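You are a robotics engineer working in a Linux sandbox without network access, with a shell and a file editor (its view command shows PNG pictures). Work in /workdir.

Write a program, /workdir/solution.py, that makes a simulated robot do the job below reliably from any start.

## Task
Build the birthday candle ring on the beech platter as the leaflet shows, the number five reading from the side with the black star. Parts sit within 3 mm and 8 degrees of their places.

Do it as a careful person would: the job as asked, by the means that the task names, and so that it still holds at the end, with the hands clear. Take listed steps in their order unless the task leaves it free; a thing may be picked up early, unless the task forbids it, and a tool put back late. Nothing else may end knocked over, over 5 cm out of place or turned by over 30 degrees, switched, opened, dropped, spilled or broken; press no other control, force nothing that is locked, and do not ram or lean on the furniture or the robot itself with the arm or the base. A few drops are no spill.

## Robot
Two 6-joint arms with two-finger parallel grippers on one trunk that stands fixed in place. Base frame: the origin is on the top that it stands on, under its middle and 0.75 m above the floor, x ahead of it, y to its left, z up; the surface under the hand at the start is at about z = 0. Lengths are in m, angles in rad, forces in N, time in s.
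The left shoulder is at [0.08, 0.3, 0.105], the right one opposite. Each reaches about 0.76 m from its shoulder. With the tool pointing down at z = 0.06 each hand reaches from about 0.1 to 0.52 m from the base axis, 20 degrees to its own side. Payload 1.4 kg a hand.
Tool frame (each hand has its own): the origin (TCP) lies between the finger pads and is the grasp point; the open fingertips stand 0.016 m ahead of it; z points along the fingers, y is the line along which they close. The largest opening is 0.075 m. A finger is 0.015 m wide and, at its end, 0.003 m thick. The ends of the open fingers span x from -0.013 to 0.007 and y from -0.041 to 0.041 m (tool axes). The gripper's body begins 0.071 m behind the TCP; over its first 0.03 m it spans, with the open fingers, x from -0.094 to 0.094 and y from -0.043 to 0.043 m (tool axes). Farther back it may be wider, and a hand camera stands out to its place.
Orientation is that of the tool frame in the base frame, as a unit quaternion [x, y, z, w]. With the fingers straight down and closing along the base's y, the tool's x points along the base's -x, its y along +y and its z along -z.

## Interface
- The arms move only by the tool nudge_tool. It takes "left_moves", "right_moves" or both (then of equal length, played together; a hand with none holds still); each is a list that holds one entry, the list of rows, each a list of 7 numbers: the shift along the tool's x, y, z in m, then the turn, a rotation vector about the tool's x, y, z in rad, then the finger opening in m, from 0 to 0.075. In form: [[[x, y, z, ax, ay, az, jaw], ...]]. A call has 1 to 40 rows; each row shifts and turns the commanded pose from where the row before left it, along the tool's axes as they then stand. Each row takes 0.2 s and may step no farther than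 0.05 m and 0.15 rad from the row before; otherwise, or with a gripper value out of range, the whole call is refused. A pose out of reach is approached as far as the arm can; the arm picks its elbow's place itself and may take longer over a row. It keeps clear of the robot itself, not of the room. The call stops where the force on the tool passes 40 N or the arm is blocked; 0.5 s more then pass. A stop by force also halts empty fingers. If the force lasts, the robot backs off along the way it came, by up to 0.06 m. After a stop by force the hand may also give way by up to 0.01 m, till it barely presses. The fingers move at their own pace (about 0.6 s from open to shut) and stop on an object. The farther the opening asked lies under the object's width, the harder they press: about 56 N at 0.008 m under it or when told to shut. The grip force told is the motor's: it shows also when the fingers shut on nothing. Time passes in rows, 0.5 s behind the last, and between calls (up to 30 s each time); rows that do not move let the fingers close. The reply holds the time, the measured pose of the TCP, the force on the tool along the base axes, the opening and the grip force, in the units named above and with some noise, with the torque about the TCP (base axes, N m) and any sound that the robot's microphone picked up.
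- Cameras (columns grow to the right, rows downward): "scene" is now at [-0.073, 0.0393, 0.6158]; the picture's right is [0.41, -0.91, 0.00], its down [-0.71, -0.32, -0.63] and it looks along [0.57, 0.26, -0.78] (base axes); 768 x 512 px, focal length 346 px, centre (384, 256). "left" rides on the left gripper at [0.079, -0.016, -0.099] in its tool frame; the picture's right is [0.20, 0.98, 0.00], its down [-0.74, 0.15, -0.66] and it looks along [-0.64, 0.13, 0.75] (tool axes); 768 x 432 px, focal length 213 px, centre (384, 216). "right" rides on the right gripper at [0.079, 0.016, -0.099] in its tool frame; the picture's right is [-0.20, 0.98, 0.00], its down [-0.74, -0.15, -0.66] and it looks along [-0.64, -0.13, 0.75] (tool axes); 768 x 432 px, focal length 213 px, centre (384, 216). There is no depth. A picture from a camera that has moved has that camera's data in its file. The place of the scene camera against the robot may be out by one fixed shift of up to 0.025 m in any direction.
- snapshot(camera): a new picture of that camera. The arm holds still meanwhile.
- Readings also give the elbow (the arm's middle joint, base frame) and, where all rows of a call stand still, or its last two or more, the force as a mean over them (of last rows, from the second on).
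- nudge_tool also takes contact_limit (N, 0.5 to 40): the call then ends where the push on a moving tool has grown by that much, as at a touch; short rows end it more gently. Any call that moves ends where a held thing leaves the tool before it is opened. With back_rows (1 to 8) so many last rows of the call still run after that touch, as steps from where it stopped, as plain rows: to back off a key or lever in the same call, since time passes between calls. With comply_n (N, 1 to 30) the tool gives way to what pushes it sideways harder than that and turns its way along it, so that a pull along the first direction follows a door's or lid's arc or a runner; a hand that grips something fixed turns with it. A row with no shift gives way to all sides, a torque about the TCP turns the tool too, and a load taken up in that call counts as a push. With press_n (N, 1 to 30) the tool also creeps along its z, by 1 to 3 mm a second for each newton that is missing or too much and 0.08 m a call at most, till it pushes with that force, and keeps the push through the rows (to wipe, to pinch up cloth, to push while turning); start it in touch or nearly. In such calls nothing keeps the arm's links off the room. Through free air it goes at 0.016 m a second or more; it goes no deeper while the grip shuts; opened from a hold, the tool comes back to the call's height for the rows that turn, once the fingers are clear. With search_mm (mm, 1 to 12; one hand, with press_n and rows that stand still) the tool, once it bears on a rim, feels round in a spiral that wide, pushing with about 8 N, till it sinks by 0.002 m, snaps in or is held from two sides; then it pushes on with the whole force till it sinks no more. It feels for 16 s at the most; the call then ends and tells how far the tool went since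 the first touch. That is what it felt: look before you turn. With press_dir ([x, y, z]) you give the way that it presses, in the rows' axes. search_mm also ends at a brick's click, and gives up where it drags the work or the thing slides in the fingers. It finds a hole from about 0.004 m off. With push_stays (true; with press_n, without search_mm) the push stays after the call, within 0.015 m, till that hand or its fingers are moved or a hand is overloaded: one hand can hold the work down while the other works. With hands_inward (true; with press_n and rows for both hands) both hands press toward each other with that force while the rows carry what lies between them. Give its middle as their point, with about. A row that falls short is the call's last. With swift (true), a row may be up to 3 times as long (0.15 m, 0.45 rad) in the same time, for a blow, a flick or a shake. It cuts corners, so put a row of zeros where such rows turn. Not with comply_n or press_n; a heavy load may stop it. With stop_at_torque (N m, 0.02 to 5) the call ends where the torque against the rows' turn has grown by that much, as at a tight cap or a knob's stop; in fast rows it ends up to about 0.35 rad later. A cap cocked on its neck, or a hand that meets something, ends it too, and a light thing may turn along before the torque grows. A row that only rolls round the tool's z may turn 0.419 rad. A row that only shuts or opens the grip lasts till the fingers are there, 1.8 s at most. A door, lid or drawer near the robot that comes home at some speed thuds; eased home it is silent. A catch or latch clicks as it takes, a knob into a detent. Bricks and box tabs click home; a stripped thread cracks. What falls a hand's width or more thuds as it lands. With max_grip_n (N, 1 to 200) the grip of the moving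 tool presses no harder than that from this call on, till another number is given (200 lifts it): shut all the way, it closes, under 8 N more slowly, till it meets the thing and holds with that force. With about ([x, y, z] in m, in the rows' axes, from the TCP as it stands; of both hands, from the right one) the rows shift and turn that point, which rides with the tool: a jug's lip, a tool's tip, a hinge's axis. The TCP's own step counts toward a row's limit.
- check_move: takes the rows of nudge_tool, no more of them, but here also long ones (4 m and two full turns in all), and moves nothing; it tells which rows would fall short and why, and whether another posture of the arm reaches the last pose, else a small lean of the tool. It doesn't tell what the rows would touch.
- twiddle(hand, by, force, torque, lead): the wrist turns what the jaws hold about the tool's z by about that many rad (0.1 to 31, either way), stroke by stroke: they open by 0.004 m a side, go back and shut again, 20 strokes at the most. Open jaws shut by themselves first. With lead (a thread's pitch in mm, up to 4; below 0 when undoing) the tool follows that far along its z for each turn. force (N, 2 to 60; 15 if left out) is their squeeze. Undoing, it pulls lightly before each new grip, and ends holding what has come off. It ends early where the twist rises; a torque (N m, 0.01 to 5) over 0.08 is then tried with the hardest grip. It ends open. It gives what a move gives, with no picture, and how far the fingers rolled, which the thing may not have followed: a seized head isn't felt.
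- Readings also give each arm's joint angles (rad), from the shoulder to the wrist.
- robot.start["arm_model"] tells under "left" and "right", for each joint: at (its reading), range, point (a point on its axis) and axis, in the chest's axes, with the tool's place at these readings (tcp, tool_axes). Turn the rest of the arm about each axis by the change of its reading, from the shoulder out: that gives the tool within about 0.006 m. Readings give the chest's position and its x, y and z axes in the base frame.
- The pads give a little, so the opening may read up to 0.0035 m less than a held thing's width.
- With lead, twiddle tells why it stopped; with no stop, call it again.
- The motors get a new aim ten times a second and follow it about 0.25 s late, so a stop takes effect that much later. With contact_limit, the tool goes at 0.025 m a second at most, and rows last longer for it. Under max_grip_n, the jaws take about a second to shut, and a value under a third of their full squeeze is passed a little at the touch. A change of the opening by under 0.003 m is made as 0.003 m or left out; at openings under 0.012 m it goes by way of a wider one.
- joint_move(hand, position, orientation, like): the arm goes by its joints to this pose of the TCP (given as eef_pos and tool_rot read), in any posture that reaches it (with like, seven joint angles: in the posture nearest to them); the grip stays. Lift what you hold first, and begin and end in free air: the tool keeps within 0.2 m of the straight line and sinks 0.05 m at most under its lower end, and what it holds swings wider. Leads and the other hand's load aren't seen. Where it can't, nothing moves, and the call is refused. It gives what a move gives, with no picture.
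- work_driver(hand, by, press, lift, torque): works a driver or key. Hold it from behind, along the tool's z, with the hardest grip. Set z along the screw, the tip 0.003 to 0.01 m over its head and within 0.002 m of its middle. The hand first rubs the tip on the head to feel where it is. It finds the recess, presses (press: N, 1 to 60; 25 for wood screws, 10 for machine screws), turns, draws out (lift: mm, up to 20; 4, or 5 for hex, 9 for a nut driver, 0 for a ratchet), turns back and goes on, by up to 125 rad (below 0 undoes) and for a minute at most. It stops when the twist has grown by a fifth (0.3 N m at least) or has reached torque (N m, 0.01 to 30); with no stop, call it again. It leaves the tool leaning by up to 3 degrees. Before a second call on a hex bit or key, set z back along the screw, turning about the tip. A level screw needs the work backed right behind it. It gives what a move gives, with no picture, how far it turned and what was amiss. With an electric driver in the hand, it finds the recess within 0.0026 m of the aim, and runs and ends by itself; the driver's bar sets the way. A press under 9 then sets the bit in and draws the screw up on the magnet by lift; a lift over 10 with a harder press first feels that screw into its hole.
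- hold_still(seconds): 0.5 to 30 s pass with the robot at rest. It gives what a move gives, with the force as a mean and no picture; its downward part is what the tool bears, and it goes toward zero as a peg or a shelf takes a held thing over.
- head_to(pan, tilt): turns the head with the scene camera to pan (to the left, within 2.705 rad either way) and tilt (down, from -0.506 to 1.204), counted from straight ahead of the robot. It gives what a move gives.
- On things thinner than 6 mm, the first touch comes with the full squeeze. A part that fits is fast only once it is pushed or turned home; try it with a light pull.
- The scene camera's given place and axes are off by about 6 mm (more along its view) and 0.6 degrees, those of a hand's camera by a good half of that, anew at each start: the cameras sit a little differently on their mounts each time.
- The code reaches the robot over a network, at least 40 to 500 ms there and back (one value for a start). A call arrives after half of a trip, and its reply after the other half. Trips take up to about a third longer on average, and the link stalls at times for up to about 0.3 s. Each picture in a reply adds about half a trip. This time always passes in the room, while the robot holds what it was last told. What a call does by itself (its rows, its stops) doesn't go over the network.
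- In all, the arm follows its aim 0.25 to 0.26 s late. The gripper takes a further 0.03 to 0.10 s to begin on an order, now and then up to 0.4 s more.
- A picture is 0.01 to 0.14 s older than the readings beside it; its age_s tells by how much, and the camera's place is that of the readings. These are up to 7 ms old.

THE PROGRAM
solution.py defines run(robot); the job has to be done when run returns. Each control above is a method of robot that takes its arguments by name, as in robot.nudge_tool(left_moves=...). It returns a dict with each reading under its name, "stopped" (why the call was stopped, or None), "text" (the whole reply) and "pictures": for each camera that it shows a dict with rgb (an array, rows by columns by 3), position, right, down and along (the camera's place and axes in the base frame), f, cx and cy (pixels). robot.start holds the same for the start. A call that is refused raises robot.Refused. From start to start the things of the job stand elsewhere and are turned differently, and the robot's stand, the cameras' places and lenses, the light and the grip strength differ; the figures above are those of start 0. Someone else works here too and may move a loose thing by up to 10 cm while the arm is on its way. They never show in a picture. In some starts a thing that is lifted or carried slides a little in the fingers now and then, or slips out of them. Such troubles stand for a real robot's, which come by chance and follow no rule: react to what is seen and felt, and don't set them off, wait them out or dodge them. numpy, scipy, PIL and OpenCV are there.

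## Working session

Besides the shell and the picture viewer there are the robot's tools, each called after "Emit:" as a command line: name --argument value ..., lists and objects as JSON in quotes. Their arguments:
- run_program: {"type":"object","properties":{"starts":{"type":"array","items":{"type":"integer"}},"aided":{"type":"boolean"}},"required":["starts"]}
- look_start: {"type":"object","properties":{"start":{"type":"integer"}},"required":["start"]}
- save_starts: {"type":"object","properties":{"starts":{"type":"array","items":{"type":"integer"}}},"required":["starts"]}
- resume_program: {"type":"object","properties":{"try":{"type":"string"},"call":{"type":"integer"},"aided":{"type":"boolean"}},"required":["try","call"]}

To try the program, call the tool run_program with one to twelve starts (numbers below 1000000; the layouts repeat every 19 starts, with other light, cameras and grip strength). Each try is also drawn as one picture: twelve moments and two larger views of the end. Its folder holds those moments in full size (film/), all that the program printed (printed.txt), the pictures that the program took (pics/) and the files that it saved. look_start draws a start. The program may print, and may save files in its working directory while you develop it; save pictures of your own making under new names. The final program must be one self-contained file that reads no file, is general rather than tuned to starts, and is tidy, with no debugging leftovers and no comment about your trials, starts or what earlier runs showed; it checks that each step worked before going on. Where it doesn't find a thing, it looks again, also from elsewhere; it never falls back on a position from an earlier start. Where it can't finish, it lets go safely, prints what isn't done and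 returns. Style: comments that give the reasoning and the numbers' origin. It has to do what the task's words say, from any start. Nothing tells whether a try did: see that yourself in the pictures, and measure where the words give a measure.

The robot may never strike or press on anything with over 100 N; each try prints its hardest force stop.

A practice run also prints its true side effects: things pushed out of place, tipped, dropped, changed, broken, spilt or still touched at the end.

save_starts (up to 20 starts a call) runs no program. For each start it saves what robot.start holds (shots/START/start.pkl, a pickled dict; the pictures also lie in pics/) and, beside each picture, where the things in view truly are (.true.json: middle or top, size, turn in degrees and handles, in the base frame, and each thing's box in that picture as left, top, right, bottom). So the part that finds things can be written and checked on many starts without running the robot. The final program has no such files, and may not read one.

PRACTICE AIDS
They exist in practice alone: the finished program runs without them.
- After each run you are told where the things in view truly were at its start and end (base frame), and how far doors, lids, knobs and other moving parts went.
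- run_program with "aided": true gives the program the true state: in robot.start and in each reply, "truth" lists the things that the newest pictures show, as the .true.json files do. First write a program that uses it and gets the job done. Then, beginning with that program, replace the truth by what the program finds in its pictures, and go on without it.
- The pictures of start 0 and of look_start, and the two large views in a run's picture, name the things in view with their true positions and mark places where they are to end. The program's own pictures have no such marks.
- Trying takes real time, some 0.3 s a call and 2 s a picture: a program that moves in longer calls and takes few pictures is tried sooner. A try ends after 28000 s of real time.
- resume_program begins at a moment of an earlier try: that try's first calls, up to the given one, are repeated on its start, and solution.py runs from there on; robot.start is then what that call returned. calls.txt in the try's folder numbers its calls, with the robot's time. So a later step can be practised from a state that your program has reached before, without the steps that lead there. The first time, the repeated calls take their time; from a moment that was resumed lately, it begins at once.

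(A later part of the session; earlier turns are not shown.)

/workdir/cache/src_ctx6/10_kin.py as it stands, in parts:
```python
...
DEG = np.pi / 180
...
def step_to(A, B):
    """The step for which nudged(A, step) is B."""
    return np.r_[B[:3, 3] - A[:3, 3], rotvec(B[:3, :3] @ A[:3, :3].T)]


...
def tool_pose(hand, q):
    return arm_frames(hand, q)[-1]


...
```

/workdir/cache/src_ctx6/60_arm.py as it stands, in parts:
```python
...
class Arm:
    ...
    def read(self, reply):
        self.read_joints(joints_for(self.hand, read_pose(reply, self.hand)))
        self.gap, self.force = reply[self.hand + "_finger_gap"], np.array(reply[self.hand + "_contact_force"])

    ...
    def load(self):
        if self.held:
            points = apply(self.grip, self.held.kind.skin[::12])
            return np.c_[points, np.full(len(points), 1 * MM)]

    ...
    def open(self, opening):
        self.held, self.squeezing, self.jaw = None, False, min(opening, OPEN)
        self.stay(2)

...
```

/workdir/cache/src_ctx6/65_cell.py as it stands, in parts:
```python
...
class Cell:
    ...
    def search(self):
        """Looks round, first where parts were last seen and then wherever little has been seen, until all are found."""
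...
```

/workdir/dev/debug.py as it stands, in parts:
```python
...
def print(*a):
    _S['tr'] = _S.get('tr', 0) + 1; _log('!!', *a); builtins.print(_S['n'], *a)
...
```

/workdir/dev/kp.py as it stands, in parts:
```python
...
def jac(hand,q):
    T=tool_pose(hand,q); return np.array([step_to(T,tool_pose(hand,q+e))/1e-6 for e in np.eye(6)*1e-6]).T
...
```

```bash
cd /workdir && cat dev/debug.py dev/lib.py dev/stiff_run.py dev/kp2.py dev/summ.py dev/build.sh dev/ed.py dev/all8.sh dev/t10.py
```

```text
# ---- development only: logging ----
import time, traceback, builtins, pickle
_L = open('log.txt', 'w'); _S = dict(n=0, pic=0, t=0, view=None)
np.set_printoptions(precision=1, suppress=True, linewidth=200)
def _log(*a): builtins.print(*a, file=_L, flush=True)
def print(*a):
    _S['tr'] = _S.get('tr', 0) + 1; _log('!!', *a); builtins.print(_S['n'], *a)
def _st(s): return '%s %s' % (s[:3] * 1e3, s[3:] / DEG)
_call = Cell.call
def _c(self, control, **k):
    if _S['n'] > 1500 or _S.get('tr', 0) > 9: raise RuntimeError('dev abort')
    r = _call(self, control, **k); _S['n'] += 1; _S['t'] = r['time_s']
    h = 'right' if 'right_moves' in k else 'left'; a = self.arms[h == 'right']
    o = {x: v for x, v in k.items() if 'moves' not in x and x != 'press_dir'}
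    _log('   c%d t%.0f %s rows%d %s tool%s%s gap%.1f F%s %s %s' % (_S['n'], r['time_s'], h[0], len(k.get(h + '_moves', [[]])[0]), o or '', a.tool[:3, 3] * 1e3,
         ' foot%s' % (a.held.pose[:3, 3] * 1e3) if a.held else '', a.gap * 1e3, a.force, (r['stopped'] or '')[:110], r.get('sound', '')))
    if 'search_mm' in k: _log('   ', r['text'].split('time_s')[0])
    return r
Cell.call = _c
_loc = locate_camera
def locate_camera(view, *a):
    f = _loc(view, *a); view.fit = f; return f
def _wl(fn):
    def g(self, *a):
        t = time.process_time(); v = fn(self, *a); _S['n'] += 1; _S['pic'] += 1; _S['view'] = v; v.number = _S['pic']
        _log('  look c%d p%d sup%.2f n%d blur%.2f %s cpu%.1f' % (_S['n'], _S['pic'], v.fit.support, v.fit.count, v.blur, 'trim ' + _st(a[0].trim) if a else 'head', time.process_time() - t), '' if v.located else 'NOT LOCATED')
        _V.append(dict(number=v.number, call=_S['n'], camera=v.camera, balls=v.balls, mount=v.mount, gap=v.gap, located=v.located, cast=v.colours.cast,
                       parts=[(p.kind.name, p.pose) for p in self.parts], platter=self.platter.pose, held=[self.parts.index(x.held) for x in self.arms if x.held]))
        return v
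    return g
_V = []
Cell.look, Cell.look_from_head = _wl(Cell.look), _wl(Cell.look_from_head)
_fk = Cell.find_kit
def _f(self):
    _fk(self); _S['n'] += 1; _S['pic'] += 1; _log('kit', self.base[:2, 3] * 1e3, yaw_of(self.base) / DEG)
Cell.find_kit = _f
_lose = Cell.lose
def _l(self, part):
    _log('LOSE', part.kind.name, part.middle * 1e3, part.place and part.place.name); _lose(self, part)
Cell.lose = _l
_search = Cell.search
def _s(self):
    _log('SEARCH', [k.name for k in self.missing()]); old = list(self.parts); t = time.process_time(); _search(self)
    for p in self.parts:
        if p not in old: _log('  found', p.kind.name, p.middle * 1e3, 'tilt %.0f yaw %.0f sup %.2f paint %.2f' % (tilt_of(p.pose) / DEG, yaw_of(p.pose) / DEG, p.fit.support, p.paint), p.place and p.place.name)
    _log('  still missing', [k.name for k in self.missing()], 'leaflet', self.leaflet.pose[:2, 3] * 1e3, 'cpu %.0f' % (time.process_time() - t))
Cell.search = _s
_fits = []
_Fit = Fit.__init__
def _fi(self, *a):
    _Fit(self, *a); _fits.append(self)
Fit.__init__ = _fi
def _wm(fn, who):
    def g(cell, x, view, *a):
        p = who(x)
        if p is None: return fn(cell, x, view, *a)
        T = p.pose; del _fits[:]
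        try: return fn(cell, x, view, *a)
        finally:
            _log('  ' + fn.__name__.strip('<lambda>'), p.kind.name if isinstance(p, Part) else 'platter', _st(step_to(T, p.pose)), 'sup', ' '.join('%.2f' % f.support for f in _fits), 'n', _fits[-1].count if _fits else 0, 'at', p.pose[:3, 3] * 1e3, 'tilt %.1f' % (tilt_of(p.pose) / DEG))
            _V[-1]['held'] = [cell.parts.index(x.held) for x in cell.arms if x.held]; _V[-1]['parts'] = [(q.kind.name, q.pose) for q in cell.parts]; _V[-1]['platter'] = cell.platter.pose
    return g
measure = _wm(measure, lambda p: p)
_mh = _wm(lambda c, a, v, s: _mh0(c, a, v, s), lambda a: a.held); _mh0 = measure_held
def measure_held(cell, arm, view, standing=False):
    _L.write('  STAND' if standing else '  air'); _mh(cell, arm, view, standing)
measure_carrier = _wm(measure_carrier, lambda pl: pl.on and pl.on.part)
_take, _put, _release, _push = take, Insertion.run, release, Insertion.push
def take(cell, plan):
    T = plan.start @ plan.hold
    _log('TAKE', plan.part.kind.name, plan.part.middle * 1e3, '->', plan.place.name, plan.arm.hand, 'cost %.1f tooltilt %.0f' % (plan.cost, 180 - tilt_of(T) / DEG), 'spot', plan.spot * 1e3, 'grip', apply(plan.hold, plan.spot) * 1e3, 'cpu %.0f' % time.process_time())
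    _take(cell, plan)
def _p(self):
    place = self.place; _log('PUT', place.name, place.pose[:3, 3] * 1e3, 'rim %.1f' % ((place.pose[2, 3] + place.depth) * 1e3)); _put(self)
Insertion.run = _p
def _off(self):
    s = step_to(self.home, self.part.pose); R = self.arm.tool[:3, :3]; y = R[:, 1]; x = np.cross(y, UP)
    return 'off(tool x,y) %.2f %.2f h %.1f rot %s' % (s[:3] @ x * 1e3, s[:3] @ y * 1e3, self.height * 1e3, s[3:] / DEG)
def _pu(self):
    _log('  PUSH', _off(self)); ok = _push(self); _log('  PUSHED', ok, _off(self)); return ok
Insertion.push = _pu
def release(cell, arm, place, home):
    p = arm.held; _log('RELEASE held-home', _st(step_to(home, p.pose)))
    _release(cell, arm, place, home)
_is = is_seated
def is_seated(cell, part, place, views):
    ok = _is(cell, part, place, views); f = _fits[-1]; m = step_to(place.kind.alike(place.pose, f.pose), f.pose)
    _log('  seated', place.name, ok, 'sup %.2f n %d' % (f.support, f.count), _st(m))
    if len(views) > 1:
        N = cell.platter.pose; q = place; chain = np.eye(4)
        while q.on: chain = q.seat @ chain; q = q.on
        m = step_to(place.kind.alike(N @ chain, f.pose), f.pose); _S.setdefault('worst', []).append((size(m[:3]) * 1e3, size(m[3:]) / DEG, place.name))
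    return ok
_run = run
def run(robot):
    try: _run(robot)
    except Exception: _log(traceback.format_exc()); builtins.print(traceback.format_exc()[-600:])
    if 'worst' in _S: w = _S['worst'][-18:]; builtins.print('worst %.1f mm %s;' % max(w)[::2], '%.1f deg %s' % max(x[1:] for x in w))
    pickle.dump(_V, open('views.pkl', 'wb')); builtins.print('calls', _S['n'], 'pics', _S['pic'], 'time', _S['t'], 'cpu %.0f' % time.process_time())
# loads the program's parts for offline work
import glob,pickle,json,sys,os,time
for _f in sorted(glob.glob('/workdir/src/[1-8]*.py')): exec(compile(open(_f).read(),_f,'exec'))
np.set_printoptions(precision=2,suppress=True,linewidth=170)
def draw(view,bodies,k=2,others=None,col=(0,255,255),im=None):
    if im is None: im=cv2.resize(view.rgb,None,fx=k,fy=k,interpolation=cv2.INTER_CUBIC)
    for b in bodies:
        W,_=view.edges_of(b,others or bodies)
        for x,y in (view.project(W)+.5)*k-.5: cv2.circle(im,(int(x*16),int(y*16)),9,col,-1,cv2.LINE_AA,4)
    return im
def save(name,ims,nc=2):
    h=max(i.shape[0] for i in ims); w=max(i.shape[1] for i in ims); M=np.zeros((h*((len(ims)+nc-1)//nc),w*nc,3),'u1')
    for n,i in enumerate(ims): M[n//nc*h:n//nc*h+i.shape[0],n%nc*w:n%nc*w+i.shape[1]]=i
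    cv2.imwrite('/workdir/v/'+name+'.png',M[...,::-1])
def truth_K(things):
    p=[t for t in things if t['name']=='beech platter'][0]; return level(*p['centre'][:2],0,(p['yaw']+90)*DEG)
def load_survey(start):
    D=pickle.load(open(glob.glob(f'/workdir/runs/0[01]*_start{start}/survey.pkl')[0],'rb')); vs=[]
    for d in D['views']:
        v=View(dict(rgb=d['rgb'],f=d['f'],cx=d['centre'][0]+.5,cy=d['centre'][1]+.5),d['camera'],d['balls'],d['mount'],d['gap']); v.located=d.get('located',True); vs.append(v)
    K=truth_K(D['truth']); things={}
    for t in D['truth']: things[(t['name'],*t['centre'])]=t
    return vs,K,list(things.values()),D['state']
def load_pics(d):
    out=[]
    for f in sorted(glob.glob(d+'/pics/*.json')):
        if f.endswith('true.json') or '/000_' in f: continue
        p=json.load(open(f)); p['rgb']=cv2.imread(f[:-4]+'png')[...,::-1].copy(); p['name']=f[:-5].split('_')[-1]; out.append(p)
    return out
class Replay:
    def __init__(s,st):
        s.dir=glob.glob(f'/workdir/runs/0[01]*_start{st}')[0]; s.pics=load_pics(s.dir); s.k=0; s.start={}
        for h in HANDS:
            T=tool_pose(h,PARKED[h]); s.start.update({h+'_eef_pos':T[:3,3],h+'_tool_rot':Rotation.from_matrix(T[:3,:3]).as_quat(),h+'_finger_gap':.075,h+'_contact_force':[0,0,0],'stopped':None})
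    def nudge_tool(s,**k): return s.start
    def snapshot(s,camera): s.k+=1; return dict(pictures={camera:s.pics[s.k-1]})
def load_views(st):
    D=pickle.load(open(f'/workdir/cache/views_{st}.pkl','rb')); vs=[]
    for d in D['views']:
        v=View(dict(rgb=d['rgb'],f=d['f'],cx=d['centre'][0]+.5,cy=d['centre'][1]+.5),d['camera'],d['balls'],d['mount'],d['gap']); v.located=d.get('located',True); vs.append(v)
    return vs,D['things'],D['K']
KN={'red ring quarter':RED,'yellow ring quarter':YELLOW,'blue ring quarter':BLUE,'green ring quarter':GREEN,'number five':FIVE,'heart figure':HEART,'tree figure':TREE,'flower figure':FLOWER,'candle cup':CUP,'birthday candle':CANDLE}
def crops(vs,point,bodies=(),n=4,r=.06,px=380):
    out=[]
    for v in sorted([v for v in vs if v.shows(point[None])[0]],key=lambda v:-sharpness(v,point))[:n]:
        w=int(r*v.f/size(point-v.eye)); c=v.project(point); k=px/2/w
        M=np.array([[k,0,px/2-k*c[0]],[0,k,px/2-k*c[1]]]); 
        if v.mount is not None: M=np.array([[-k,0,px/2+k*c[0]],[0,-k,px/2+k*c[1]]])
        im=cv2.warpAffine(v.rgb,M,(px,px),flags=cv2.INTER_CUBIC)
        for b in bodies:
            for x,y in v.project(v.edges_of(b,bodies,1.5)[0])@M[:,:2].T+M[:,2]: cv2.circle(im,(int(x*16),int(y*16)),10,(0,255,255),-1,cv2.LINE_AA,4)
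        out.append(im)
    return out+[np.zeros((px,px,3),'u1')]*(n-len(out))
def sub(f,a,b):
    s=open(f).read(); assert a in s,(f,a); open(f,'w').write(s.replace(a,b))
BYNAME={k.name:k for k in KN.values()}
def run_dir(name): return glob.glob(f'/workdir/runs/*{name}*')[-1]
import functools
@functools.lru_cache(4)
def all_views(d): return {v['number']:v for v in pickle.load(open(d+'/views.pkl','rb'))}
def run_view(d,n):
    "picture number n of a run, as a View with its parts"
    V=all_views(d)[n]
    f=sorted((x for x in glob.glob(d+'/pics/*.json') if '/000_' not in x and 'true' not in x),key=lambda x:int(os.path.basename(x).split('_')[0]))[n-1]
    p=json.load(open(f)); p['rgb']=cv2.imread(f[:-4]+'png')[...,::-1].copy()
    v=View(p,V['camera'],V['balls'],V['mount'],V['gap']); v.pic=p; v.parts=[Part(BYNAME[k],T) for k,T in V['parts']]; v.held=v.parts[V['held'][0]] if V['held'] else None
    v.platter=Body(PLATTER,V.get('platter',np.eye(4))); v.colours=Colours(v,KIT,V['cast']); v.info=V; return v
def zoom(v,point,bodies=(),r=.05,px=560,others=None,col=(0,255,255)):
    w=r*v.f/size(point-v.eye); c=v.project(point); k=px/2/w; s=-1 if v.mount is not None else 1
    M=np.array([[s*k,0,px/2-s*k*c[0]],[0,s*k,px/2-s*k*c[1]]]); im=cv2.warpAffine(v.rgb,M,(px,px),flags=cv2.INTER_CUBIC)
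    for b in bodies:
        for x,y in v.project(v.edges_of(b,others or bodies,1.5)[0])@M[:,:2].T+M[:,2]: cv2.circle(im,(int(x*16),int(y*16)),12,col,-1,cv2.LINE_AA,4)
    return im
def run_cell(d,n,hand='left'):
    "an offline cell in the state of picture n of a run"
    import re
    L=open(d+'/log.txt').read(); m=re.search(r'kit \[(.*?)\] (\S+)',L); V=all_views(d)[n]
    cell=Cell(Replay(19)); cell.base=level(*np.array(m[1].split(),float)*MM,0,float(m[2])*DEG); cell.floor=0
    for a in cell.arms: a.calibration=Calibration(a.hand,cell.base); a.pictures=9
    cell.platter.pose=V['platter']; cell.parts=[Part(BYNAME[k],T) for k,T in V['parts']]
    st=int(d.split('start')[-1]); cell.leaflet=Body(LEAFLET,pickle.load(open(f'/workdir/cache/leaf_{19+st%19}.pkl','rb')))
    for pl in cell.places:
        for p in cell.parts:
            if pl.is_open and p.kind is pl.kind and not p.place and pl.takes(p.pose): pl.part,p.place=p,pl
    arm=cell.working=cell.arms[hand=='right']
    if V['mount'] is not None: arm.q=arm.joints(V['camera']@inv(V['mount']))
    if V['held']: arm.held=cell.parts[V['held'][0]]; arm.grip=inv(arm.tool)@arm.held.pose; arm.jaw=V['gap']
    return cell

import pickle
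def run(robot):
    cell=Cell(robot); R=[]; tag=[None]; call=cell.call
    def c(control,**k):
        r=call(control,**k); R.append(dict(tag=tag[0],k=k,r={x:v for x,v in r.items() if x.startswith('left') or x in('time_s','stopped','text')},q=cell.arms[0].q.copy())); return r
    cell.call=c
    try:
        cell.find_kit(); cell.search(); arm=cell.arms[0]
        spot=np.array([-.19,-.32,0]); b=apply(cell.base,ARM_BASE['left']); az=np.arctan2(*(spot-b)[1::-1]); arm.jaw=.02
        for n,(yaw,pitch,j) in enumerate([(0,15,3),(0,38,3),(-80,15,4),(0,-25,3)]):
            tag[0]=None
            T=pose(spot+.022*UP,tool_axes(az+yaw*DEG,pitch*DEG))
            try: arm.travel(arm.joints(shifted(T,.02*UP))); cell.look(arm); arm.settle(T,1*MM)
            except Trouble as t: print(n,t); continue
            tag[0]=(n,'brace'); arm.stay(3); arm.press(6,8); arm.stay(3); v=cell.look(arm); print(n,'trim',arm.trim[:3]*1e3); arm.press(14,6); arm.stay(3); cell.look(arm); print(n,'trim',arm.trim[:3]*1e3)
            fr=arm.calibration.frames(arm.q); ax=fr[3][:3,1] if j==3 else fr[4][:3,0]
            tau=ax@np.cross(apply(arm.tool,np.array([0,0,.015]))-fr[j][:3,3],-14*UP); print(n,'tau',tau)
            for k in range(5):
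                d=np.eye(6)[j]*tau/13/4
                if joint_room(arm.q+d*(k+1))<0: break
                arm.send(tool_pose('left',arm.q+d*np.array([.5,1,1,1,1])[:,None]),press_n=14,press_dir=[float(x) for x in arm.tool[:3,:3].T@-UP]); arm.stay(3); done=k+1
            cell.look(arm); print(n,'trim',arm.trim[:3]*1e3)
            tag[0]=(n,'ease'); arm.stay(2); arm.send(tool_pose('left',arm.q-d*done*np.linspace(0,1,5)[1:,None])); arm.ease(14); arm.stay(2); arm.slide(shifted(arm.tool,.02*UP))
            tag[0]=None; arm.rise()
    finally:
        pickle.dump(R,open('stiff.pkl','wb'))
__name__='x'; exec(open('/workdir/dev/kp.py').read())
R=pickle.load(open('runs/016_start78/stiff.pkl','rb')); last=None
for r in R:
    if not r['tag']: last=None; continue
    W=np.r_[r['r']['left_contact_force'],r['r']['left_torque']]; T=tool_pose('left',r['q']); rows=r['k']['left_moves'][0]
    if last!=r['tag']: T0=T; q0=r['q']; last=r['tag']; print(r['tag'],'q',r['q'])
    o={k:v for k,v in r['k'].items() if k in('press_n','comply_n')}
    if not o or r['tag'][1]=='x': s=step_to(T0,T); print('  row',np.round(T[:3,:3]@rows[0][:3]*1e3,1),'d',np.round(s[:3]*1e3,1),np.round(s[3:]/DEG,1),'F',W[:3],'M',W[3:],'tau',jac('left',r['q']).T@W,(r['r']['stopped'] or '')[:40])
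import sys,re,glob
for name in sys.argv[1:]:
  for d in sorted(glob.glob(f'/workdir/runs/*{name}*')):
    o=[]; 
    for l in open(d+'/log.txt'):
        if l.startswith('PUT'): o.append([l.split()[1][:4]+':',''])
        elif l.startswith('SEARCH'): o.append(['S',''])
        elif l.startswith('LOSE'): o.append(['L-'+l.split()[1][:4],''])
        elif l.startswith('Traceback'): o.append(['CRASH',''])
        elif l.startswith('!!'): o.append(['[!'+l.split(':')[-1].strip()[-34:]+']',''])
        elif 'press_n' in l and o: o[-1][1]+='s' if 'search' in l else {'6':'.','14':'-','27':'+'}.get(re.search(r"press_n': (\d+)",l).group(1),'?')
    print(d.split('/')[-1],' '.join(a+b for a,b in o))
cd /workdir; if [ "$1" = clean ]; then cat src/*.py > solution.py; else cat src/*.py dev/debug.py > solution.py; fi; python3 -c "import ast;ast.parse(open('solution.py').read())"; python3 -m pyflakes solution.py 2>/dev/null; wc -l solution.py
def sub(f,a,b):
    f='/workdir/src/'+f if '/' not in f else f
    s=open(f).read(); assert a in s,(f,a); open(f,'w').write(s.replace(a,b))
def between(f,a,b,new):
    f='/workdir/src/'+f if '/' not in f else f
    s=open(f).read(); i=s.index(a); j=s.index(b,i) if b else len(s); open(f,'w').write(s[:i]+new+s[j:])
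export OMP_NUM_THREADS=1 OPENBLAS_NUM_THREADS=1
python3 dev/$1.py $(seq 19 28) > /tmp/a.txt 2>&1 & python3 dev/$1.py $(seq 29 37) > /tmp/b.txt 2>&1; wait; cat /tmp/a.txt /tmp/b.txt
# offline planning of the whole job
exec(open('/workdir/dev/lib.py').read())
def offline_cell(st):
    vs,things,K=load_views(st); cell=Cell(Replay(st)); cell.base=inv(K); cell.floor=0; byname={k.name:k for k in KN.values()}
    for a in cell.arms: a.calibration=Calibration(a.hand,cell.base)
    cell.parts=[Part(byname[n],T) for n,T in pickle.load(open(f'cache/parts_{st}.pkl','rb'))]
    if st==26: cell.parts.append(Part(CUP,level(-.179,.331)))
    cell.leaflet=Body(LEAFLET,pickle.load(open(f'cache/leaf_{st}.pkl','rb'))); cell.working=min(cell.arms,key=lambda a:size(apply(cell.base,ARM_BASE[a.hand]))); return cell
if __name__=='__main__':
  for st in map(int,sys.argv[1:]):
    cell=offline_cell(st); t=time.time(); o=[]
    for place in cell.places:
        for k in range(3):
            C=[p for p in cell.parts if p.kind is place.kind and not p.place]
            P=[(plan_move(cell,p,place,cell.obstacles(p),False),p) for p in C]; P=[x for x in P if x[0] and x[0].cost<7]
            if not P: P=[x for x in [(plan_move(cell,p,place,cell.obstacles(p)),p) for p in C] if x[0]]
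            if not P: o.append(place.kind.name[:3]+':NONE'); p=C[0]; p.pose=place.pose; break
            pl,p=min(P,key=lambda x:x[0].cost); cell.working=pl.arm; pl.arm.pictures=9; p.pose=pl.place.pose
            o.append('%s%s%.1f%s'%(place.kind.name[:3],pl.arm.hand[0].upper(),pl.cost,'' if pl.place is place else '>'+pl.place.name))
            if pl.place is place: break
        p.place=place; place.part=p
    print(st,' '.join(o),round(time.time()-t),flush=True)
```

```bash
cd /workdir && cat dev/kp.py && cat > dev/kp2.py <<'E'
import sys
__name__='x'; exec(open('/workdir/dev/kp.py').read())
R=pickle.load(open(sys.argv[1],'rb')); last=None
for r in R:
    if not r['tag']: last=None; continue
    W=np.r_[r['r']['left_contact_force'],r['r']['left_torque']]; T=tool_pose('left',r['q']); rows=r['k']['left_moves'][0]
    if last!=r['tag']: T0=T; q0=r['q']; last=r['tag']; print(r['tag'],'q',r['q'])
    o={k:v for k,v in r['k'].items() if k in('press_n','comply_n')}
    s=step_to(T0,T); print('  %-16s'%(o or ''),len(rows),'d',np.round(s[:3]*1e3,1),np.round(s[3:]/DEG,1),'F',W[:3],'tau',(jac('left',r['q']).T@W)[1:5],(r['r']['stopped'] or '')[:40])
E
python3 dev/kp2.py runs/017_start78/stiff.pkl; cat runs/017_start78/printed.txt
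```

```text
exec(open('/workdir/dev/lib.py').read())
def jac(hand,q):
    T=tool_pose(hand,q); return np.array([step_to(T,tool_pose(hand,q+e))/1e-6 for e in np.eye(6)*1e-6]).T
if __name__=='__main__':
  for st in (42,47,50):
    R=pickle.load(open(f'runs/012_start{st}/hyst.pkl','rb')); seg=[]; cur=None
    for r in R:
        if r['kind']!='move' or not r['rows']: continue
        rows=r['rows'][0]
        if len(rows)>1 or cur is None: cur=[]; seg.append(cur); C=tool_pose('left',r['q'])
        else:
            x=rows[0]; C=C@pose(x[:3],Rotation.from_rotvec(x[3:6]).as_matrix())
        W=np.r_[r['r']['left_contact_force'],r['r']['left_torque']]
        cur.append((joints_for('left',C)-r['q'],jac('left',r['q']).T@W))
    seg=[np.array(s) for s in seg if len(s)>20]
    E=np.vstack([s[:,0]-s[:,0].mean(0) for s in seg]); T=np.vstack([s[:,1]-s[:,1].mean(0) for s in seg])
    print(st,'kp',(E*T).sum(0)/(E*E).sum(0),'corr',(E*T).sum(0)/np.sqrt((E*E).sum(0)*(T*T).sum(0)),'err sd mrad',E.std(0)*1e3,'tau sd',T.std(0))
(0, 'brace') q [-1.27  0.02  2.22  0.66 -0.   -0.09]
                   3 d [0. 0. 0.] [0. 0. 0.] F [ 1.4 -1.8 -0.2] tau [-0.07 -0.64 -0.46  0.12] 
  {'press_n': 6}   8 d [ 0.2 -1.  -3.9] [-0.3 -0.  -0.1] F [ 2.  -0.4  9. ] tau [-2.22 -2.41 -0.26  0.16] 
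                   3 d [ 0.2 -1.  -3.9] [-0.3 -0.  -0.1] F [ 1.4 -0.5  9.3] tau [-2.33 -2.5  -0.29  0.05] 
  {'press_n': 14}  6 d [ 0.2 -0.8 -4.4] [-0.3 -0.  -0.1] F [-1.3  3.8 16.8] tau [-3.85 -2.68  0.7  -0.17] 
                   3 d [ 0.2 -0.8 -4.4] [-0.3 -0.  -0.1] F [ 0.2  3.7 15.3] tau [-3.55 -2.53  0.58  0.07] 
  {'press_n': 14}  5 d [ 0.2 -0.6 -4.4] [-0.6 -0.2 -0.1] F [ 1.2 -0.4 16.2] tau [-4.01 -4.12 -0.36  0.01] 
                   3 d [ 0.2 -0.6 -4.4] [-0.6 -0.2 -0.1] F [ 2.  -0.1 15.2] tau [-3.78 -3.88 -0.35  0.2 ] 
  {'press_n': 14}  5 d [ 0.2 -0.6 -4.4] [-0.4 -0.3 -0.1] F [ 2.   4.9 13.9] tau [-3.16 -2.    0.72  0.38] 
                   3 d [ 0.1 -0.7 -4.3] [-0.1 -0.2  0. ] F [ 0.8  0.9 15.2] tau [-3.7  -3.43 -0.04 -0.01] 
  {'press_n': 14}  5 d [-0.2 -0.3 -4.4] [-0.5 -0.3 -0.1] F [ 1.7  0.  17.7] tau [-4.4  -4.45 -0.37  0.13] 
                   3 d [-0.2 -0.3 -4.4] [-0.5 -0.3 -0.1] F [ 1.1 -0.1 17.5] tau [-4.34 -4.36 -0.34  0.01] 
  {'press_n': 14}  5 d [ 0.3 -0.2 -4.2] [-0.3 -0.4 -0. ] F [ 0.9 -2.  17. ] tau [-4.39 -4.87 -0.76 -0.09] 
                   3 d [ 0.3 -0.2 -4.2] [-0.3 -0.4 -0. ] F [ 0.9 -1.2 15.6] tau [-3.99 -4.28 -0.57 -0.01] 
  {'press_n': 14}  5 d [-0.1 -0.1 -4. ] [-0.4 -0.3 -0.1] F [ 3.1 -0.9 16.5] tau [-4.21 -4.59 -0.64  0.24] 
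                   3 d [-0.1 -0.1 -4. ] [-0.4 -0.3 -0.1] F [ 1.7 -1.  15.9] tau [-4.06 -4.36 -0.58  0.02] 
(0, 'ease') q [-1.28  0.02  2.24  0.64  0.   -0.1 ]
                   2 d [0. 0. 0.] [0. 0. 0.] F [ 2.4 -0.3 16.2] tau [-4.13 -4.3  -0.51  0.18] 
                   4 d [ 0.  -0.5  0.1] [ 0.1 -0.1  0. ] F [ 0.7  2.8 15.6] tau [-3.67 -2.92  0.36  0.05] 
                   1 d [-0.1 -1.   1. ] [ 0.  -0.2  0. ] F [-0.6  2.8 -1.4] tau [0.56 1.3  0.68 0.03] 
                   2 d [-0.1 -1.1  1.1] [ 0.  -0.2 -0.1] F [-0.7  2.4 -0.6] tau [0.33 0.99 0.58 0.02] 
                   2 d [ 1.7 -1.1 20.4] [-0.3  0.   0.3] F [ 1.1 -3.8 -0.3] tau [-0.22 -1.26 -0.98 -0.01] 
(1, 'brace') q [-1.28 -0.31  2.61  0.19 -0.   -0.08]
                   3 d [0. 0. 0.] [0. 0. 0.] F [-0.9  1.7  1.1] tau [-0.07  0.31  0.33 -0.07] 
  {'press_n': 6}   8 d [ 0.5 -0.4 -4.4] [-0.3  0.  -0.1] F [-2.   6.1 16.3] tau [-3.44 -3.11 -0.33 -0.12] 
                   3 d [ 0.5 -0.3 -4.4] [-0.3  0.  -0.1] F [-2.6  5.4 14.6] tau [-3.04 -2.69 -0.23 -0.24] 
  {'press_n': 14}  6 d [ 0.6 -0.3 -4.3] [-0.3 -0.1 -0.1] F [-2.4  4.8 13. ] tau [-2.75 -2.44 -0.25 -0.16] 
                   3 d [ 0.6 -0.3 -4.3] [-0.3 -0.1 -0.1] F [-2.   5.4 12.5] tau [-2.53 -2.07 -0.05 -0.08] 
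  {'press_n': 14}  5 d [-0.1  0.4 -5.8] [-0.2  0.1 -0.3] F [-2.2  6.3 15.8] tau [-3.33 -2.89 -0.27  0.1 ] 
                   3 d [-0.1  0.5 -5.8] [-0.2  0.1 -0.3] F [-3.1  5.8 15.9] tau [-3.41 -3.04 -0.37 -0.09] 
  {'press_n': 14}  5 d [ 0.5  1.1 -5.9] [-0.1  0.2 -0.2] F [-2.1  4.2 15.6] tau [-3.44 -3.5  -0.67  0.09] 
                   3 d [ 0.5  1.1 -5.9] [-0.1  0.2 -0.2] F [-2.2  3.7 16.2] tau [-3.62 -3.84 -0.83  0.06] 
  {'press_n': 14}  5 d [ 0.2  0.9 -5.4] [-0.3  0.  -0.3] F [-1.9  2.  15.5] tau [-3.66 -4.28 -1.19 -0.04] 
                   3 d [ 0.2  0.9 -5.4] [-0.3  0.  -0.3] F [-3.3  3.7 15.2] tau [-3.37 -3.45 -0.68 -0.17] 
  {'press_n': 14}  5 d [ 0.4  0.8 -6. ] [ 0.2  0.2 -0.1] F [-1.7  5.5 13.3] tau [-2.92 -2.49 -0.31  0.12] 
                   3 d [ 0.4  0.8 -6. ] [ 0.2  0.2 -0.1] F [-2.3  5.9 13.6] tau [-2.92 -2.38 -0.2   0.05] 
  {'press_n': 14}  5 d [ 0.4  0.8 -6. ] [ 0.2  0.2 -0.1] F [-1.2  4.8 13.6] tau [-3.07 -2.87 -0.51  0.2 ] 
                   3 d [ 0.4  0.8 -6. ] [ 0.3  0.1 -0.2] F [-2.2  5.5 13.9] tau [-3.05 -2.63 -0.33  0.04] 
(1, 'ease') q [-1.28 -0.3   2.63  0.17 -0.01 -0.09]
                   2 d [0. 0. 0.] [0. 0. 0.] F [-2.8  4.9 13.7] tau [-3.   -2.66 -0.36 -0.12] 
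                   4 d [-0.3 -1.6  0.5] [-0.8 -0.2  0. ] F [-4.8 15.2 19.3] tau [-3.36 -0.85  1.36 -0.03] 
                   1 d [  4.1 -15.4  10.2] [-4.3 -1.2  0.1] F [-1.8  1.2 -1. ] tau [ 0.46  0.96  0.54 -0.21] 
                   2 d [  5.2 -18.4  12.6] [-5.2 -1.5  0.1] F [ 0.1 -0.4  0.3] tau [-0.04 -0.17 -0.05 -0.01] 
                   2 d [  7.5 -20.2  33.7] [-5.8 -1.8  0.3] F [-1.1 -0.6 -2.8] tau [ 0.68  0.87  0.25 -0.16] 
(2, 'brace') q [-1.28  0.08  2.15  0.9  -0.26 -1.49]
                   3 d [0. 0. 0.] [0. 0. 0.] F [ 0.1 -0.4  0.9] tau [-0.24 -0.33 -0.09  0.04] 
  {'press_n': 6}   8 d [-0.1 -0.1 -3.5] [0. 0. 0.] F [ 0.5 -0.9  8.7] tau [-2.28 -2.35 -0.25  0.05] 
                   3 d [-0.1 -0.1 -3.5] [0. 0. 0.] F [ 0.7 -0.8  8.2] tau [-2.14 -2.22 -0.24  0.07] 
  {'press_n': 14}  6 d [-0.2  0.2 -4. ] [-0.  -0.  -0.1] F [ 1.8 -0.9 17.5] tau [-4.3  -4.28 -0.13  0.28] 
                   3 d [-0.2  0.3 -4. ] [-0.  -0.  -0.1] F [ 1.4 -1.3 18. ] tau [-4.45 -4.5  -0.2   0.18] 
  {'press_n': 14}  5 d [-0.2  0.2 -3.9] [-0.1 -0.  -0.1] F [ 1.6 -1.5 14.8] tau [-3.69 -3.88 -0.29  0.2 ] 
                   3 d [-0.2  0.2 -3.9] [-0.1 -0.  -0.1] F [-0.1 -1.8 15.8] tau [-3.92 -4.03 -0.23 -0.05] 
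  {'press_n': 14}  5 d [-0.2  0.2 -3.9] [-0.1 -0.  -0.1] F [ 1.2 -1.2 15.4] tau [-3.83 -3.9  -0.21  0.16] 
                   3 d [-0.2  0.2 -3.9] [-0.1 -0.  -0.1] F [ 0.7 -1.6 14.5] tau [-3.62 -3.77 -0.27  0.09] 
  {'press_n': 14}  5 d [-0.2  0.2 -3.9] [-0.1 -0.  -0.1] F [ 1.1 -1.6 14.8] tau [-3.68 -3.86 -0.27  0.11] 
                   3 d [-0.2  0.2 -3.9] [-0.1 -0.  -0.1] F [-0.3 -0.7 15.3] tau [-3.71 -3.54  0.03 -0.09] 
  {'press_n': 14}  5 d [-0.2  0.2 -3.9] [-0.1 -0.  -0.1] F [-0.1 -0.7 15.8] tau [-3.78 -3.61  0.08 -0.02] 
                   3 d [-0.2  0.2 -3.9] [-0.1 -0.  -0.1] F [ 0.1 -0.7 15.3] tau [-3.69 -3.55  0.03  0.01] 
  {'press_n': 14}  5 d [ 0.4  0.3 -3.9] [-0.1 -0.   0.1] F [-0.2 -0.5 14.6] tau [-3.58 -3.38  0.01 -0.02] 
                   3 d [ 0.4  0.3 -3.9] [-0.1 -0.   0.1] F [-0.6 -0.9 13.9] tau [-3.4  -3.29 -0.03 -0.09] 
(2, 'ease') q [-1.28  0.08  2.16  0.88 -0.26 -1.49]
                   2 d [0. 0. 0.] [0. 0. 0.] F [ 0.1 -1.  14. ] tau [-3.45 -3.41 -0.1   0.  ] 
                   4 d [-1.2 -0.2 -0.2] [ 0.1  0.  -0.2] F [-0.4  1.7 16.7] tau [-3.89 -3.07  0.57 -0.02] 
                   1 d [-0.4 -0.3  0.6] [-0.  -0.  -0.1] F [-0.7  4.6  3.1] tau [-0.37  0.91  1.14  0.11] 
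                   2 d [-0.4 -0.3  0.6] [ 0.1  0.  -0.1] F [-1.5  4.3  1.8] tau [-0.06  1.18  1.11 -0.03] 
                   2 d [ 0.6 -0.3 18.1] [ 0.1  0.  -0.2] F [-0.4  1.6 -2.4] tau [0.69 1.09 0.37 0.05] 
(3, 'brace') q [-1.27  0.65  1.54  1.42 -0.   -0.1 ]
                   3 d [0. 0. 0.] [0. 0. 0.] F [-1.   3.4  0.3] tau [ 0.26  1.06  0.8  -0.04] 
  {'press_n': 6}   8 d [-0.1  0.1 -4.9] [-0.1 -0.1 -0. ] F [ 1.3 -6.1  7.6] tau [-2.45 -2.53 -0.16  0.02] 
                   3 d [-0.1  0.1 -4.9] [-0.1 -0.1 -0. ] F [ 1.  -5.7  7.3] tau [-2.35 -2.38 -0.12 -0.03] 
  {'press_n': 14}  6 d [-0.2  0.4 -5.4] [0. 0. 0.] F [ 1.2 -8.5 16.3] tau [-4.96 -4.11  0.51 -0.04] 
                   3 d [-0.2  0.4 -5.4] [0. 0. 0.] F [ 1.1 -8.4 16. ] tau [-4.88 -4.05  0.49 -0.08] 
  {'press_n': 14}  5 d [ 0.3 -0.6 -5.7] [-0.1 -0.1  0.1] F [-0.2 -3.5 13.3] tau [-3.78 -2.31  1.1  -0.01] 
                   3 d [ 0.3 -0.6 -5.7] [-0.1 -0.1  0.1] F [ 0.1 -3.9 14.1] tau [-3.99 -2.49  1.16  0.03] 
  {'press_n': 14}  5 d [ 0.1 -1.6 -6.8] [-0.5 -0.4  0.1] F [ 1.4 -8.  16.1] tau [-4.8  -3.89  0.64 -0.04] 
                   3 d [ 0.1 -1.6 -6.8] [-0.5 -0.4  0.1] F [ 1.6 -6.8 16.4] tau [-4.72 -3.54  0.96  0.02] 
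  {'press_n': 14}  5 d [ 0.2 -2.1 -6.9] [-0.5 -0.3  0.2] F [ 1.5 -5.8 15.2] tau [-4.31 -3.11  1.01  0.14] 
                   3 d [ 0.2 -2.  -7. ] [-0.4 -0.3  0.2] F [ 0.9 -6.9 17.8] tau [-5.06 -3.61  1.2  -0.01] 
  {'press_n': 14}  5 d [-0.1 -2.8 -6.9] [-0.6 -0.3  0.1] F [ 1.4 -3.7 16.3] tau [-4.4  -2.58  1.6   0.1 ] 
                   3 d [ 0.  -2.8 -6.9] [-0.6 -0.4  0.1] F [ 1.  -4.6 16. ] tau [-4.35 -2.75  1.44  0.02] 
  {'press_n': 14}  5 d [ 0.3 -3.1 -7.3] [-0.8 -0.5  0.3] F [-3.3  5.8 14.9] tau [-3.24  0.53  3.37 -0.11] 
                   3 d [ 0.3 -3.1 -7.3] [-0.8 -0.5  0.3] F [-2.2  6.2 14.9] tau [-3.24  0.54  3.37  0.11] 
(3, 'ease') q [-1.28  0.66  1.55  1.39 -0.   -0.09]
                   2 d [0. 0. 0.] [0. 0. 0.] F [-2.6  5.7 14.3] tau [-3.15  0.46  3.19  0.02] 
                   4 d [-0.2  3.3  2.3] [ 0.9  0.2 -0.1] F [-0.5 -6.8  8.1] tau [-2.58 -2.6  -0.1  -0.24] 
                   1 d [0.  2.6 3. ] [ 0.8  0.1 -0. ] F [ 0.5 -6.1  2.4] tau [-1.07 -1.93 -0.8  -0.14] 
                   2 d [-0.4  2.3  2.9] [ 0.8  0.3 -0.1] F [-1.3  2.9 -0.3] tau [ 0.35  0.96  0.59 -0.11] 
                   2 d [ 0.   2.3 20.5] [ 0.8  0.3 -0.2] F [-0.3 -0.9 -2.7] tau [ 0.52 -0.06 -0.64 -0.1 ] 
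0 trim [ 0.67444782 -0.02471331  0.14181684]
0 trim [ 0.46145024 -0.04624898  0.5218846 ]
0 tau 0.3447929527749408
0 trim [ 0.38427068 -0.35349577  0.40903415]
1 trim [ 0.64984658 -0.50524428  0.26261663]
1 trim [ 0.49690318 -0.19815674  0.1232814 ]
1 tau 1.7410814940822235
1 trim [ 0.33217878 -1.08567276  1.20371772]
2 trim [-0.37077288  0.43022249  0.51025938]
2 trim [-0.3027226   0.11783005  0.91046911]
2 tau 0.06016710902474006
2 trim [-0.24872661  0.22060798  0.77533365]
3 trim [-0.06498136 -0.60406157 -0.4143399 ]
3 trim [ 0.14956515 -1.06472848  0.39318245]
3 tau -2.069601421565605
3 trim [-0.42799347  1.79597911  1.84267347]
```

```bash
cd /workdir && python3 dev/summ.py 014 && cat > dev/presses.py <<'E'
import sys,re,glob
for name in sys.argv[1:]:
  for d in sorted(glob.glob(f'/workdir/runs/*{name}*')):
    print(d); cur=None
    for l in open(d+'/log.txt'):
        if l.startswith('TAKE'): tilt=re.search(r'tooltilt (\d+)',l)[1]
        if l.startswith('PUT'):
            if cur: print(cur)
            w=l.split(); m=re.search(r'\[(.*?)\] rim (\S+)',l); z=float(m[1].split()[2]); cur='%-7s t%s dep%.0f:'%(w[1][:6],tilt,float(m[2])-z)
        elif 'PUSH ' in l and cur: m=re.search(r'y\) (\S+) (\S+)',l); cur+=' |%s,%s'%(m[1],m[2])
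        elif 'press_n' in l and cur and 'foot' in l:
            f=re.search(r"press_n': (\d+)",l)[1]; h=float(re.search(r'foot\[(.*?)\]',l)[1].split()[2])-z; F=[float(x) for x in re.search(r' F\[(.*?)\]',l)[1].split()]
            cur+=' %s:%.1f(%.0f,%.0f)'%(f,h,F[2],(F[0]**2+F[1]**2)**.5)
    print(cur)
E
python3 dev/presses.py 014_start78 014_start76 014_start79 | cut -c1-260
```

```text
014_start76 S red:.-.-...- yell:.- L-blue [!he blue quarter isn't where it was] S blue:.- gree:.- top:. top:. five:.- cup:.- cup:.- [!'t close on the cup as they should] cup:.- [!'t close on the cup as they should] [!'t close on the cup as they should] [!'t close on the cup as they should] [!'t close on the cup as they should] [!'t close on the cup as they should] [!'t close on the cup as they should] [!ngs lie otherwise than they seemed] [!ngs lie otherwise than they seemed] CRASH CRASH
014_start78 S red:.- yell:.- blue:.- gree:..- five:.- cup:.- cup:.- cup:.- cup:.- cup:.- flow:.- tree:..- hear:.- cand:.- cand:.- cand:.-+ cand:.- cand:.- [!!! the ring is built]
014_start79 S red:.- yell:.- blue:.- gree:.- five:.- cup:.- cup:.- cup:.- top:. cup:.-+ top:. top:. cup:.- L-cup [!t isn't seen to stand as it should] S flow:.- tree:.- hear:.- cand:.-........- cand:.-+....-.-.... [!the candle doesn't go in] rack:.- cand:.-+ L-cup [!t -22.5 degrees isn't in its place] rack: rack: rack:. L-cand S L-cup top:. cup:.- L-cup [!t isn't seen to stand as it should] S [!the hands can't get at the cup] [!the hands can't get at the cup] [!the hands can't get at the cup] [!the hands can't get at the cup] [!the hands can't get at the cup] [!the hands can't get at the cup] [!the hands can't get at the cup] CRASH
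014_start82 S red:.- yell:.- blue:.- gree:.- five:.- cup:.- cup:.- cup:.- cup: L-cup [!the cup has slipped out] S top:. cup:.- rack: [!rt can't be put down as it is held] top: rack:.- rack:.- rack:.- rack:.- rack:.- rack:.- rack:.- rack:.- rack:.- rack:.- rack:.- rack:.- [!andle in the cup at -157.5 degrees]
014_start83 S red:.- yell:.- blue:.- gree:.-- five:..- cup:.- cup:.- cup:.- top:. cup:.- [! right arm didn't get there (None)] [! right arm didn't get there (None)] [! right arm didn't get there (None)] [! right arm didn't get there (None)] [! right arm didn't get there (None)] [!the hand met something] [!'t close on the cup as they should] L-cup [!the cup isn't where it was] S L-cup [!the hands can't get at the cup] [!the hands can't get at the cup] [!the hands can't get at the cup] [!the hands can't get at the cup] [!the hands can't get at the cup] [!the hands can't get at the cup] [!the hands can't get at the cup] [!the hands can't get at the cup] [!the hands can't get at the cup] [!the hands can't get at the cup] CRASH
014_start87 S red:.- yell:.- L-blue [!he blue quarter isn't where it was] S rack:.- rack:.- rack:.- rack:.- rack:.- rack:.- rack:.- rack:.- rack:.- rack:.- [!andle in the cup at -157.5 degrees]
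/workdir/runs/014_start78
red     t15 dep5: |0.43,-0.20 6:-1.0(5,1) 14:-1.7(14,4)
yellow  t15 dep5: |0.28,-0.29 6:-0.7(3,1) 14:-1.6(14,1)
blue    t15 dep5: |0.24,-0.09 6:1.2(2,0) 14:-1.3(15,4)
green   t15 dep5: |1.07,-0.36 6:5.5(8,1) |-0.48,-0.08 6:2.3(2,1) 14:-0.5(15,3)
five    t0 dep12: |0.39,0.08 6:-0.4(10,2) 14:-0.9(15,1)
cup     t0 dep10: |-0.09,-0.14 6:-0.5(12,6) 14:-0.9(15,5)
cup     t0 dep10: |0.43,0.27 6:-1.4(11,5) 14:-2.4(16,5)
cup     t0 dep10: |-0.21,0.55 6:-1.3(12,5) 14:-1.8(15,4)
cup     t0 dep10: |0.42,0.11 6:-1.3(12,5) 14:-1.7(15,5)
cup     t0 dep10: |0.19,-0.44 6:0.9(1,2) 14:-1.3(18,4)
flower  t0 dep10: |0.07,-0.32 6:0.0(3,1) 14:-0.7(15,1)
tree    t0 dep10: |0.90,-0.12 6:9.6(11,3) |0.32,0.31 6:-0.5(8,3) 14:-0.9(16,3)
heart   t0 dep10: |0.02,-0.23 6:-0.4(9,4) 14:-0.9(15,3)
candle  t15 dep14: |0.20,0.12 6:-1.0(8,2) 14:-1.7(14,2)
candle  t15 dep14: |-0.04,-0.30 6:0.0(1,2) 14:-2.1(16,2)
candle  t15 dep14: |-0.14,-0.19 6:5.2(2,0) 14:0.9(11,2) 27:-1.6(24,2)
candle  t15 dep14: |0.38,-0.06 6:2.7(1,0) 14:0.1(15,1)
candle  t15 dep14: |0.29,0.31 6:7.3(2,1) 14:-0.2(14,2)
/workdir/runs/014_start76
red     t15 dep5: |0.15,0.17 6:6.3(6,4) 14:4.5(12,3) |-0.20,0.12 6:6.7(6,1) 14:4.1(14,1) |0.40,-0.41 6:6.4(6,4) |5.39,2.67 6:7.2(5,2) |-0.03,-0.22 6:-0.8(12,1) 14:-1.4(14,1)
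yellow  t15 dep5: |0.12,0.12 6:-1.5(10,1) 14:-2.1(13,2)
blue    t15 dep5: |0.34,-0.12 6:-0.4(8,2) 14:-0.7(16,1)
green   t15 dep5: |0.71,-0.03 6:-0.9(13,2) 14:-1.3(14,1)
top     t33 dep0: |-1.47,0.02 6:1.7(3,6)
top     t23 dep0: |1.08,-0.89 6:-1.0(4,1)
five    t0 dep12: |-0.24,-0.50 6:-0.4(0,1) 14:-1.7(18,1)
cup     t0 dep10: |0.26,-0.00 6:-0.8(6,2) 14:-1.9(14,4)
cup     t0 dep10: |0.16,-0.32 6:-0.9(10,5) 14:-2.3(11,4)
cup     t7 dep10: |0.27,0.66 6:-1.6(12,6) 14:-1.9(14,4)
/workdir/runs/014_start79
red     t15 dep5: |0.38,0.13 6:-0.8(5,1) 14:-1.7(15,1)
yellow  t15 dep5: |-0.19,0.21 6:-0.4(9,3) 14:-1.1(16,2)
blue    t15 dep5: |-0.17,0.32 6:0.9(1,0) 14:-1.7(15,2)
green   t15 dep5: |0.17,1.12 6:0.8(2,0) 14:-0.8(15,1)
five    t0 dep12: |0.35,0.14 6:0.5(1,2) 14:-1.3(16,2)
cup     t0 dep10: |0.14,-0.13 6:-1.3(12,5) 14:-1.8(16,4)
cup     t0 dep10: |0.40,-0.52 6:-1.3(10,6) 14:-2.4(16,6)
cup     t38 dep10: |0.44,-0.03 6:-2.5(13,9) 14:-4.4(15,11)
top     t15 dep0: |0.46,0.16 6:-0.1(8,3)
cup     t38 dep10: |0.91,1.25 6:5.4(10,5) 14:4.4(15,10) 27:0.2(15,4)
top     t37 dep0: |0.48,0.32 6:-0.6(7,4)
top     t4 dep0: |-1.28,-0.47 6:-0.8(7,3)
cup     t45 dep10: |-0.23,-0.26 6:-0.6(9,6) 14:-1.9(14,11)
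flower  t0 dep10: |-0.20,-0.19 6:1.1(2,2) 14:-1.5(14,3)
tree    t0 dep10: |-0.14,-0.43 6:-0.8(9,5) 14:-1.3(15,2)
heart   t0 dep10: |0.32,0.02 6:-0.9(3,1) 14:-1.7(17,2)
candle  t15 dep14: |0.25,0.22 6:11.8(12,3) 14:11.8(16,1) |0.06,0.18 6:11.8(9,3) |0.36,-0.51 6:11.6(9,1) |-0.05,0.54 6:11.6(8,2) |-0.30,-0.23 6:11.6(8,2) |0.57,-0.97 6:11.7(8,2) |-0.23,1.24 6:11.9(9,4) |-0.11,-1.18 6:11.8(11,3) |1.48,-0.61 6:-1.1(-0,1) 14:-2.9(
candle  t15 dep14: |0.34,-0.42 6:11.3(7,5) 14:10.1(16,2) 27:6.5(24,0) |0.32,0.09 6:11.8(9,2) |0.10,-0.46 6:11.6(13,1) |0.02,0.24 6:12.0(7,2) |-0.60,0.15 6:12.1(8,2) 14:12.2(16,1) |0.42,-0.34 6:12.2(8,3) 14:11.8(18,0) |-0.09,1.28 6:12.3(9,0) |-0.72,-0.77 6:12.3
rack    t15 dep16: |0.74,0.27 6:1.9(1,1) 14:-0.6(16,0)
candle  t15 dep14: |-0.13,0.03 6:10.7(11,4) 14:10.2(16,2) 27:2.1(18,3)
rack    t15 dep16:
rack    t15 dep16:
rack    t15 dep16: 6:65.5(7,0)
top     t40 dep0: |1.01,0.16 6:-6.7(6,1)
cup     t52 dep10: |0.98,-0.32 6:0.5(5,1) 14:-1.5(12,3)
```

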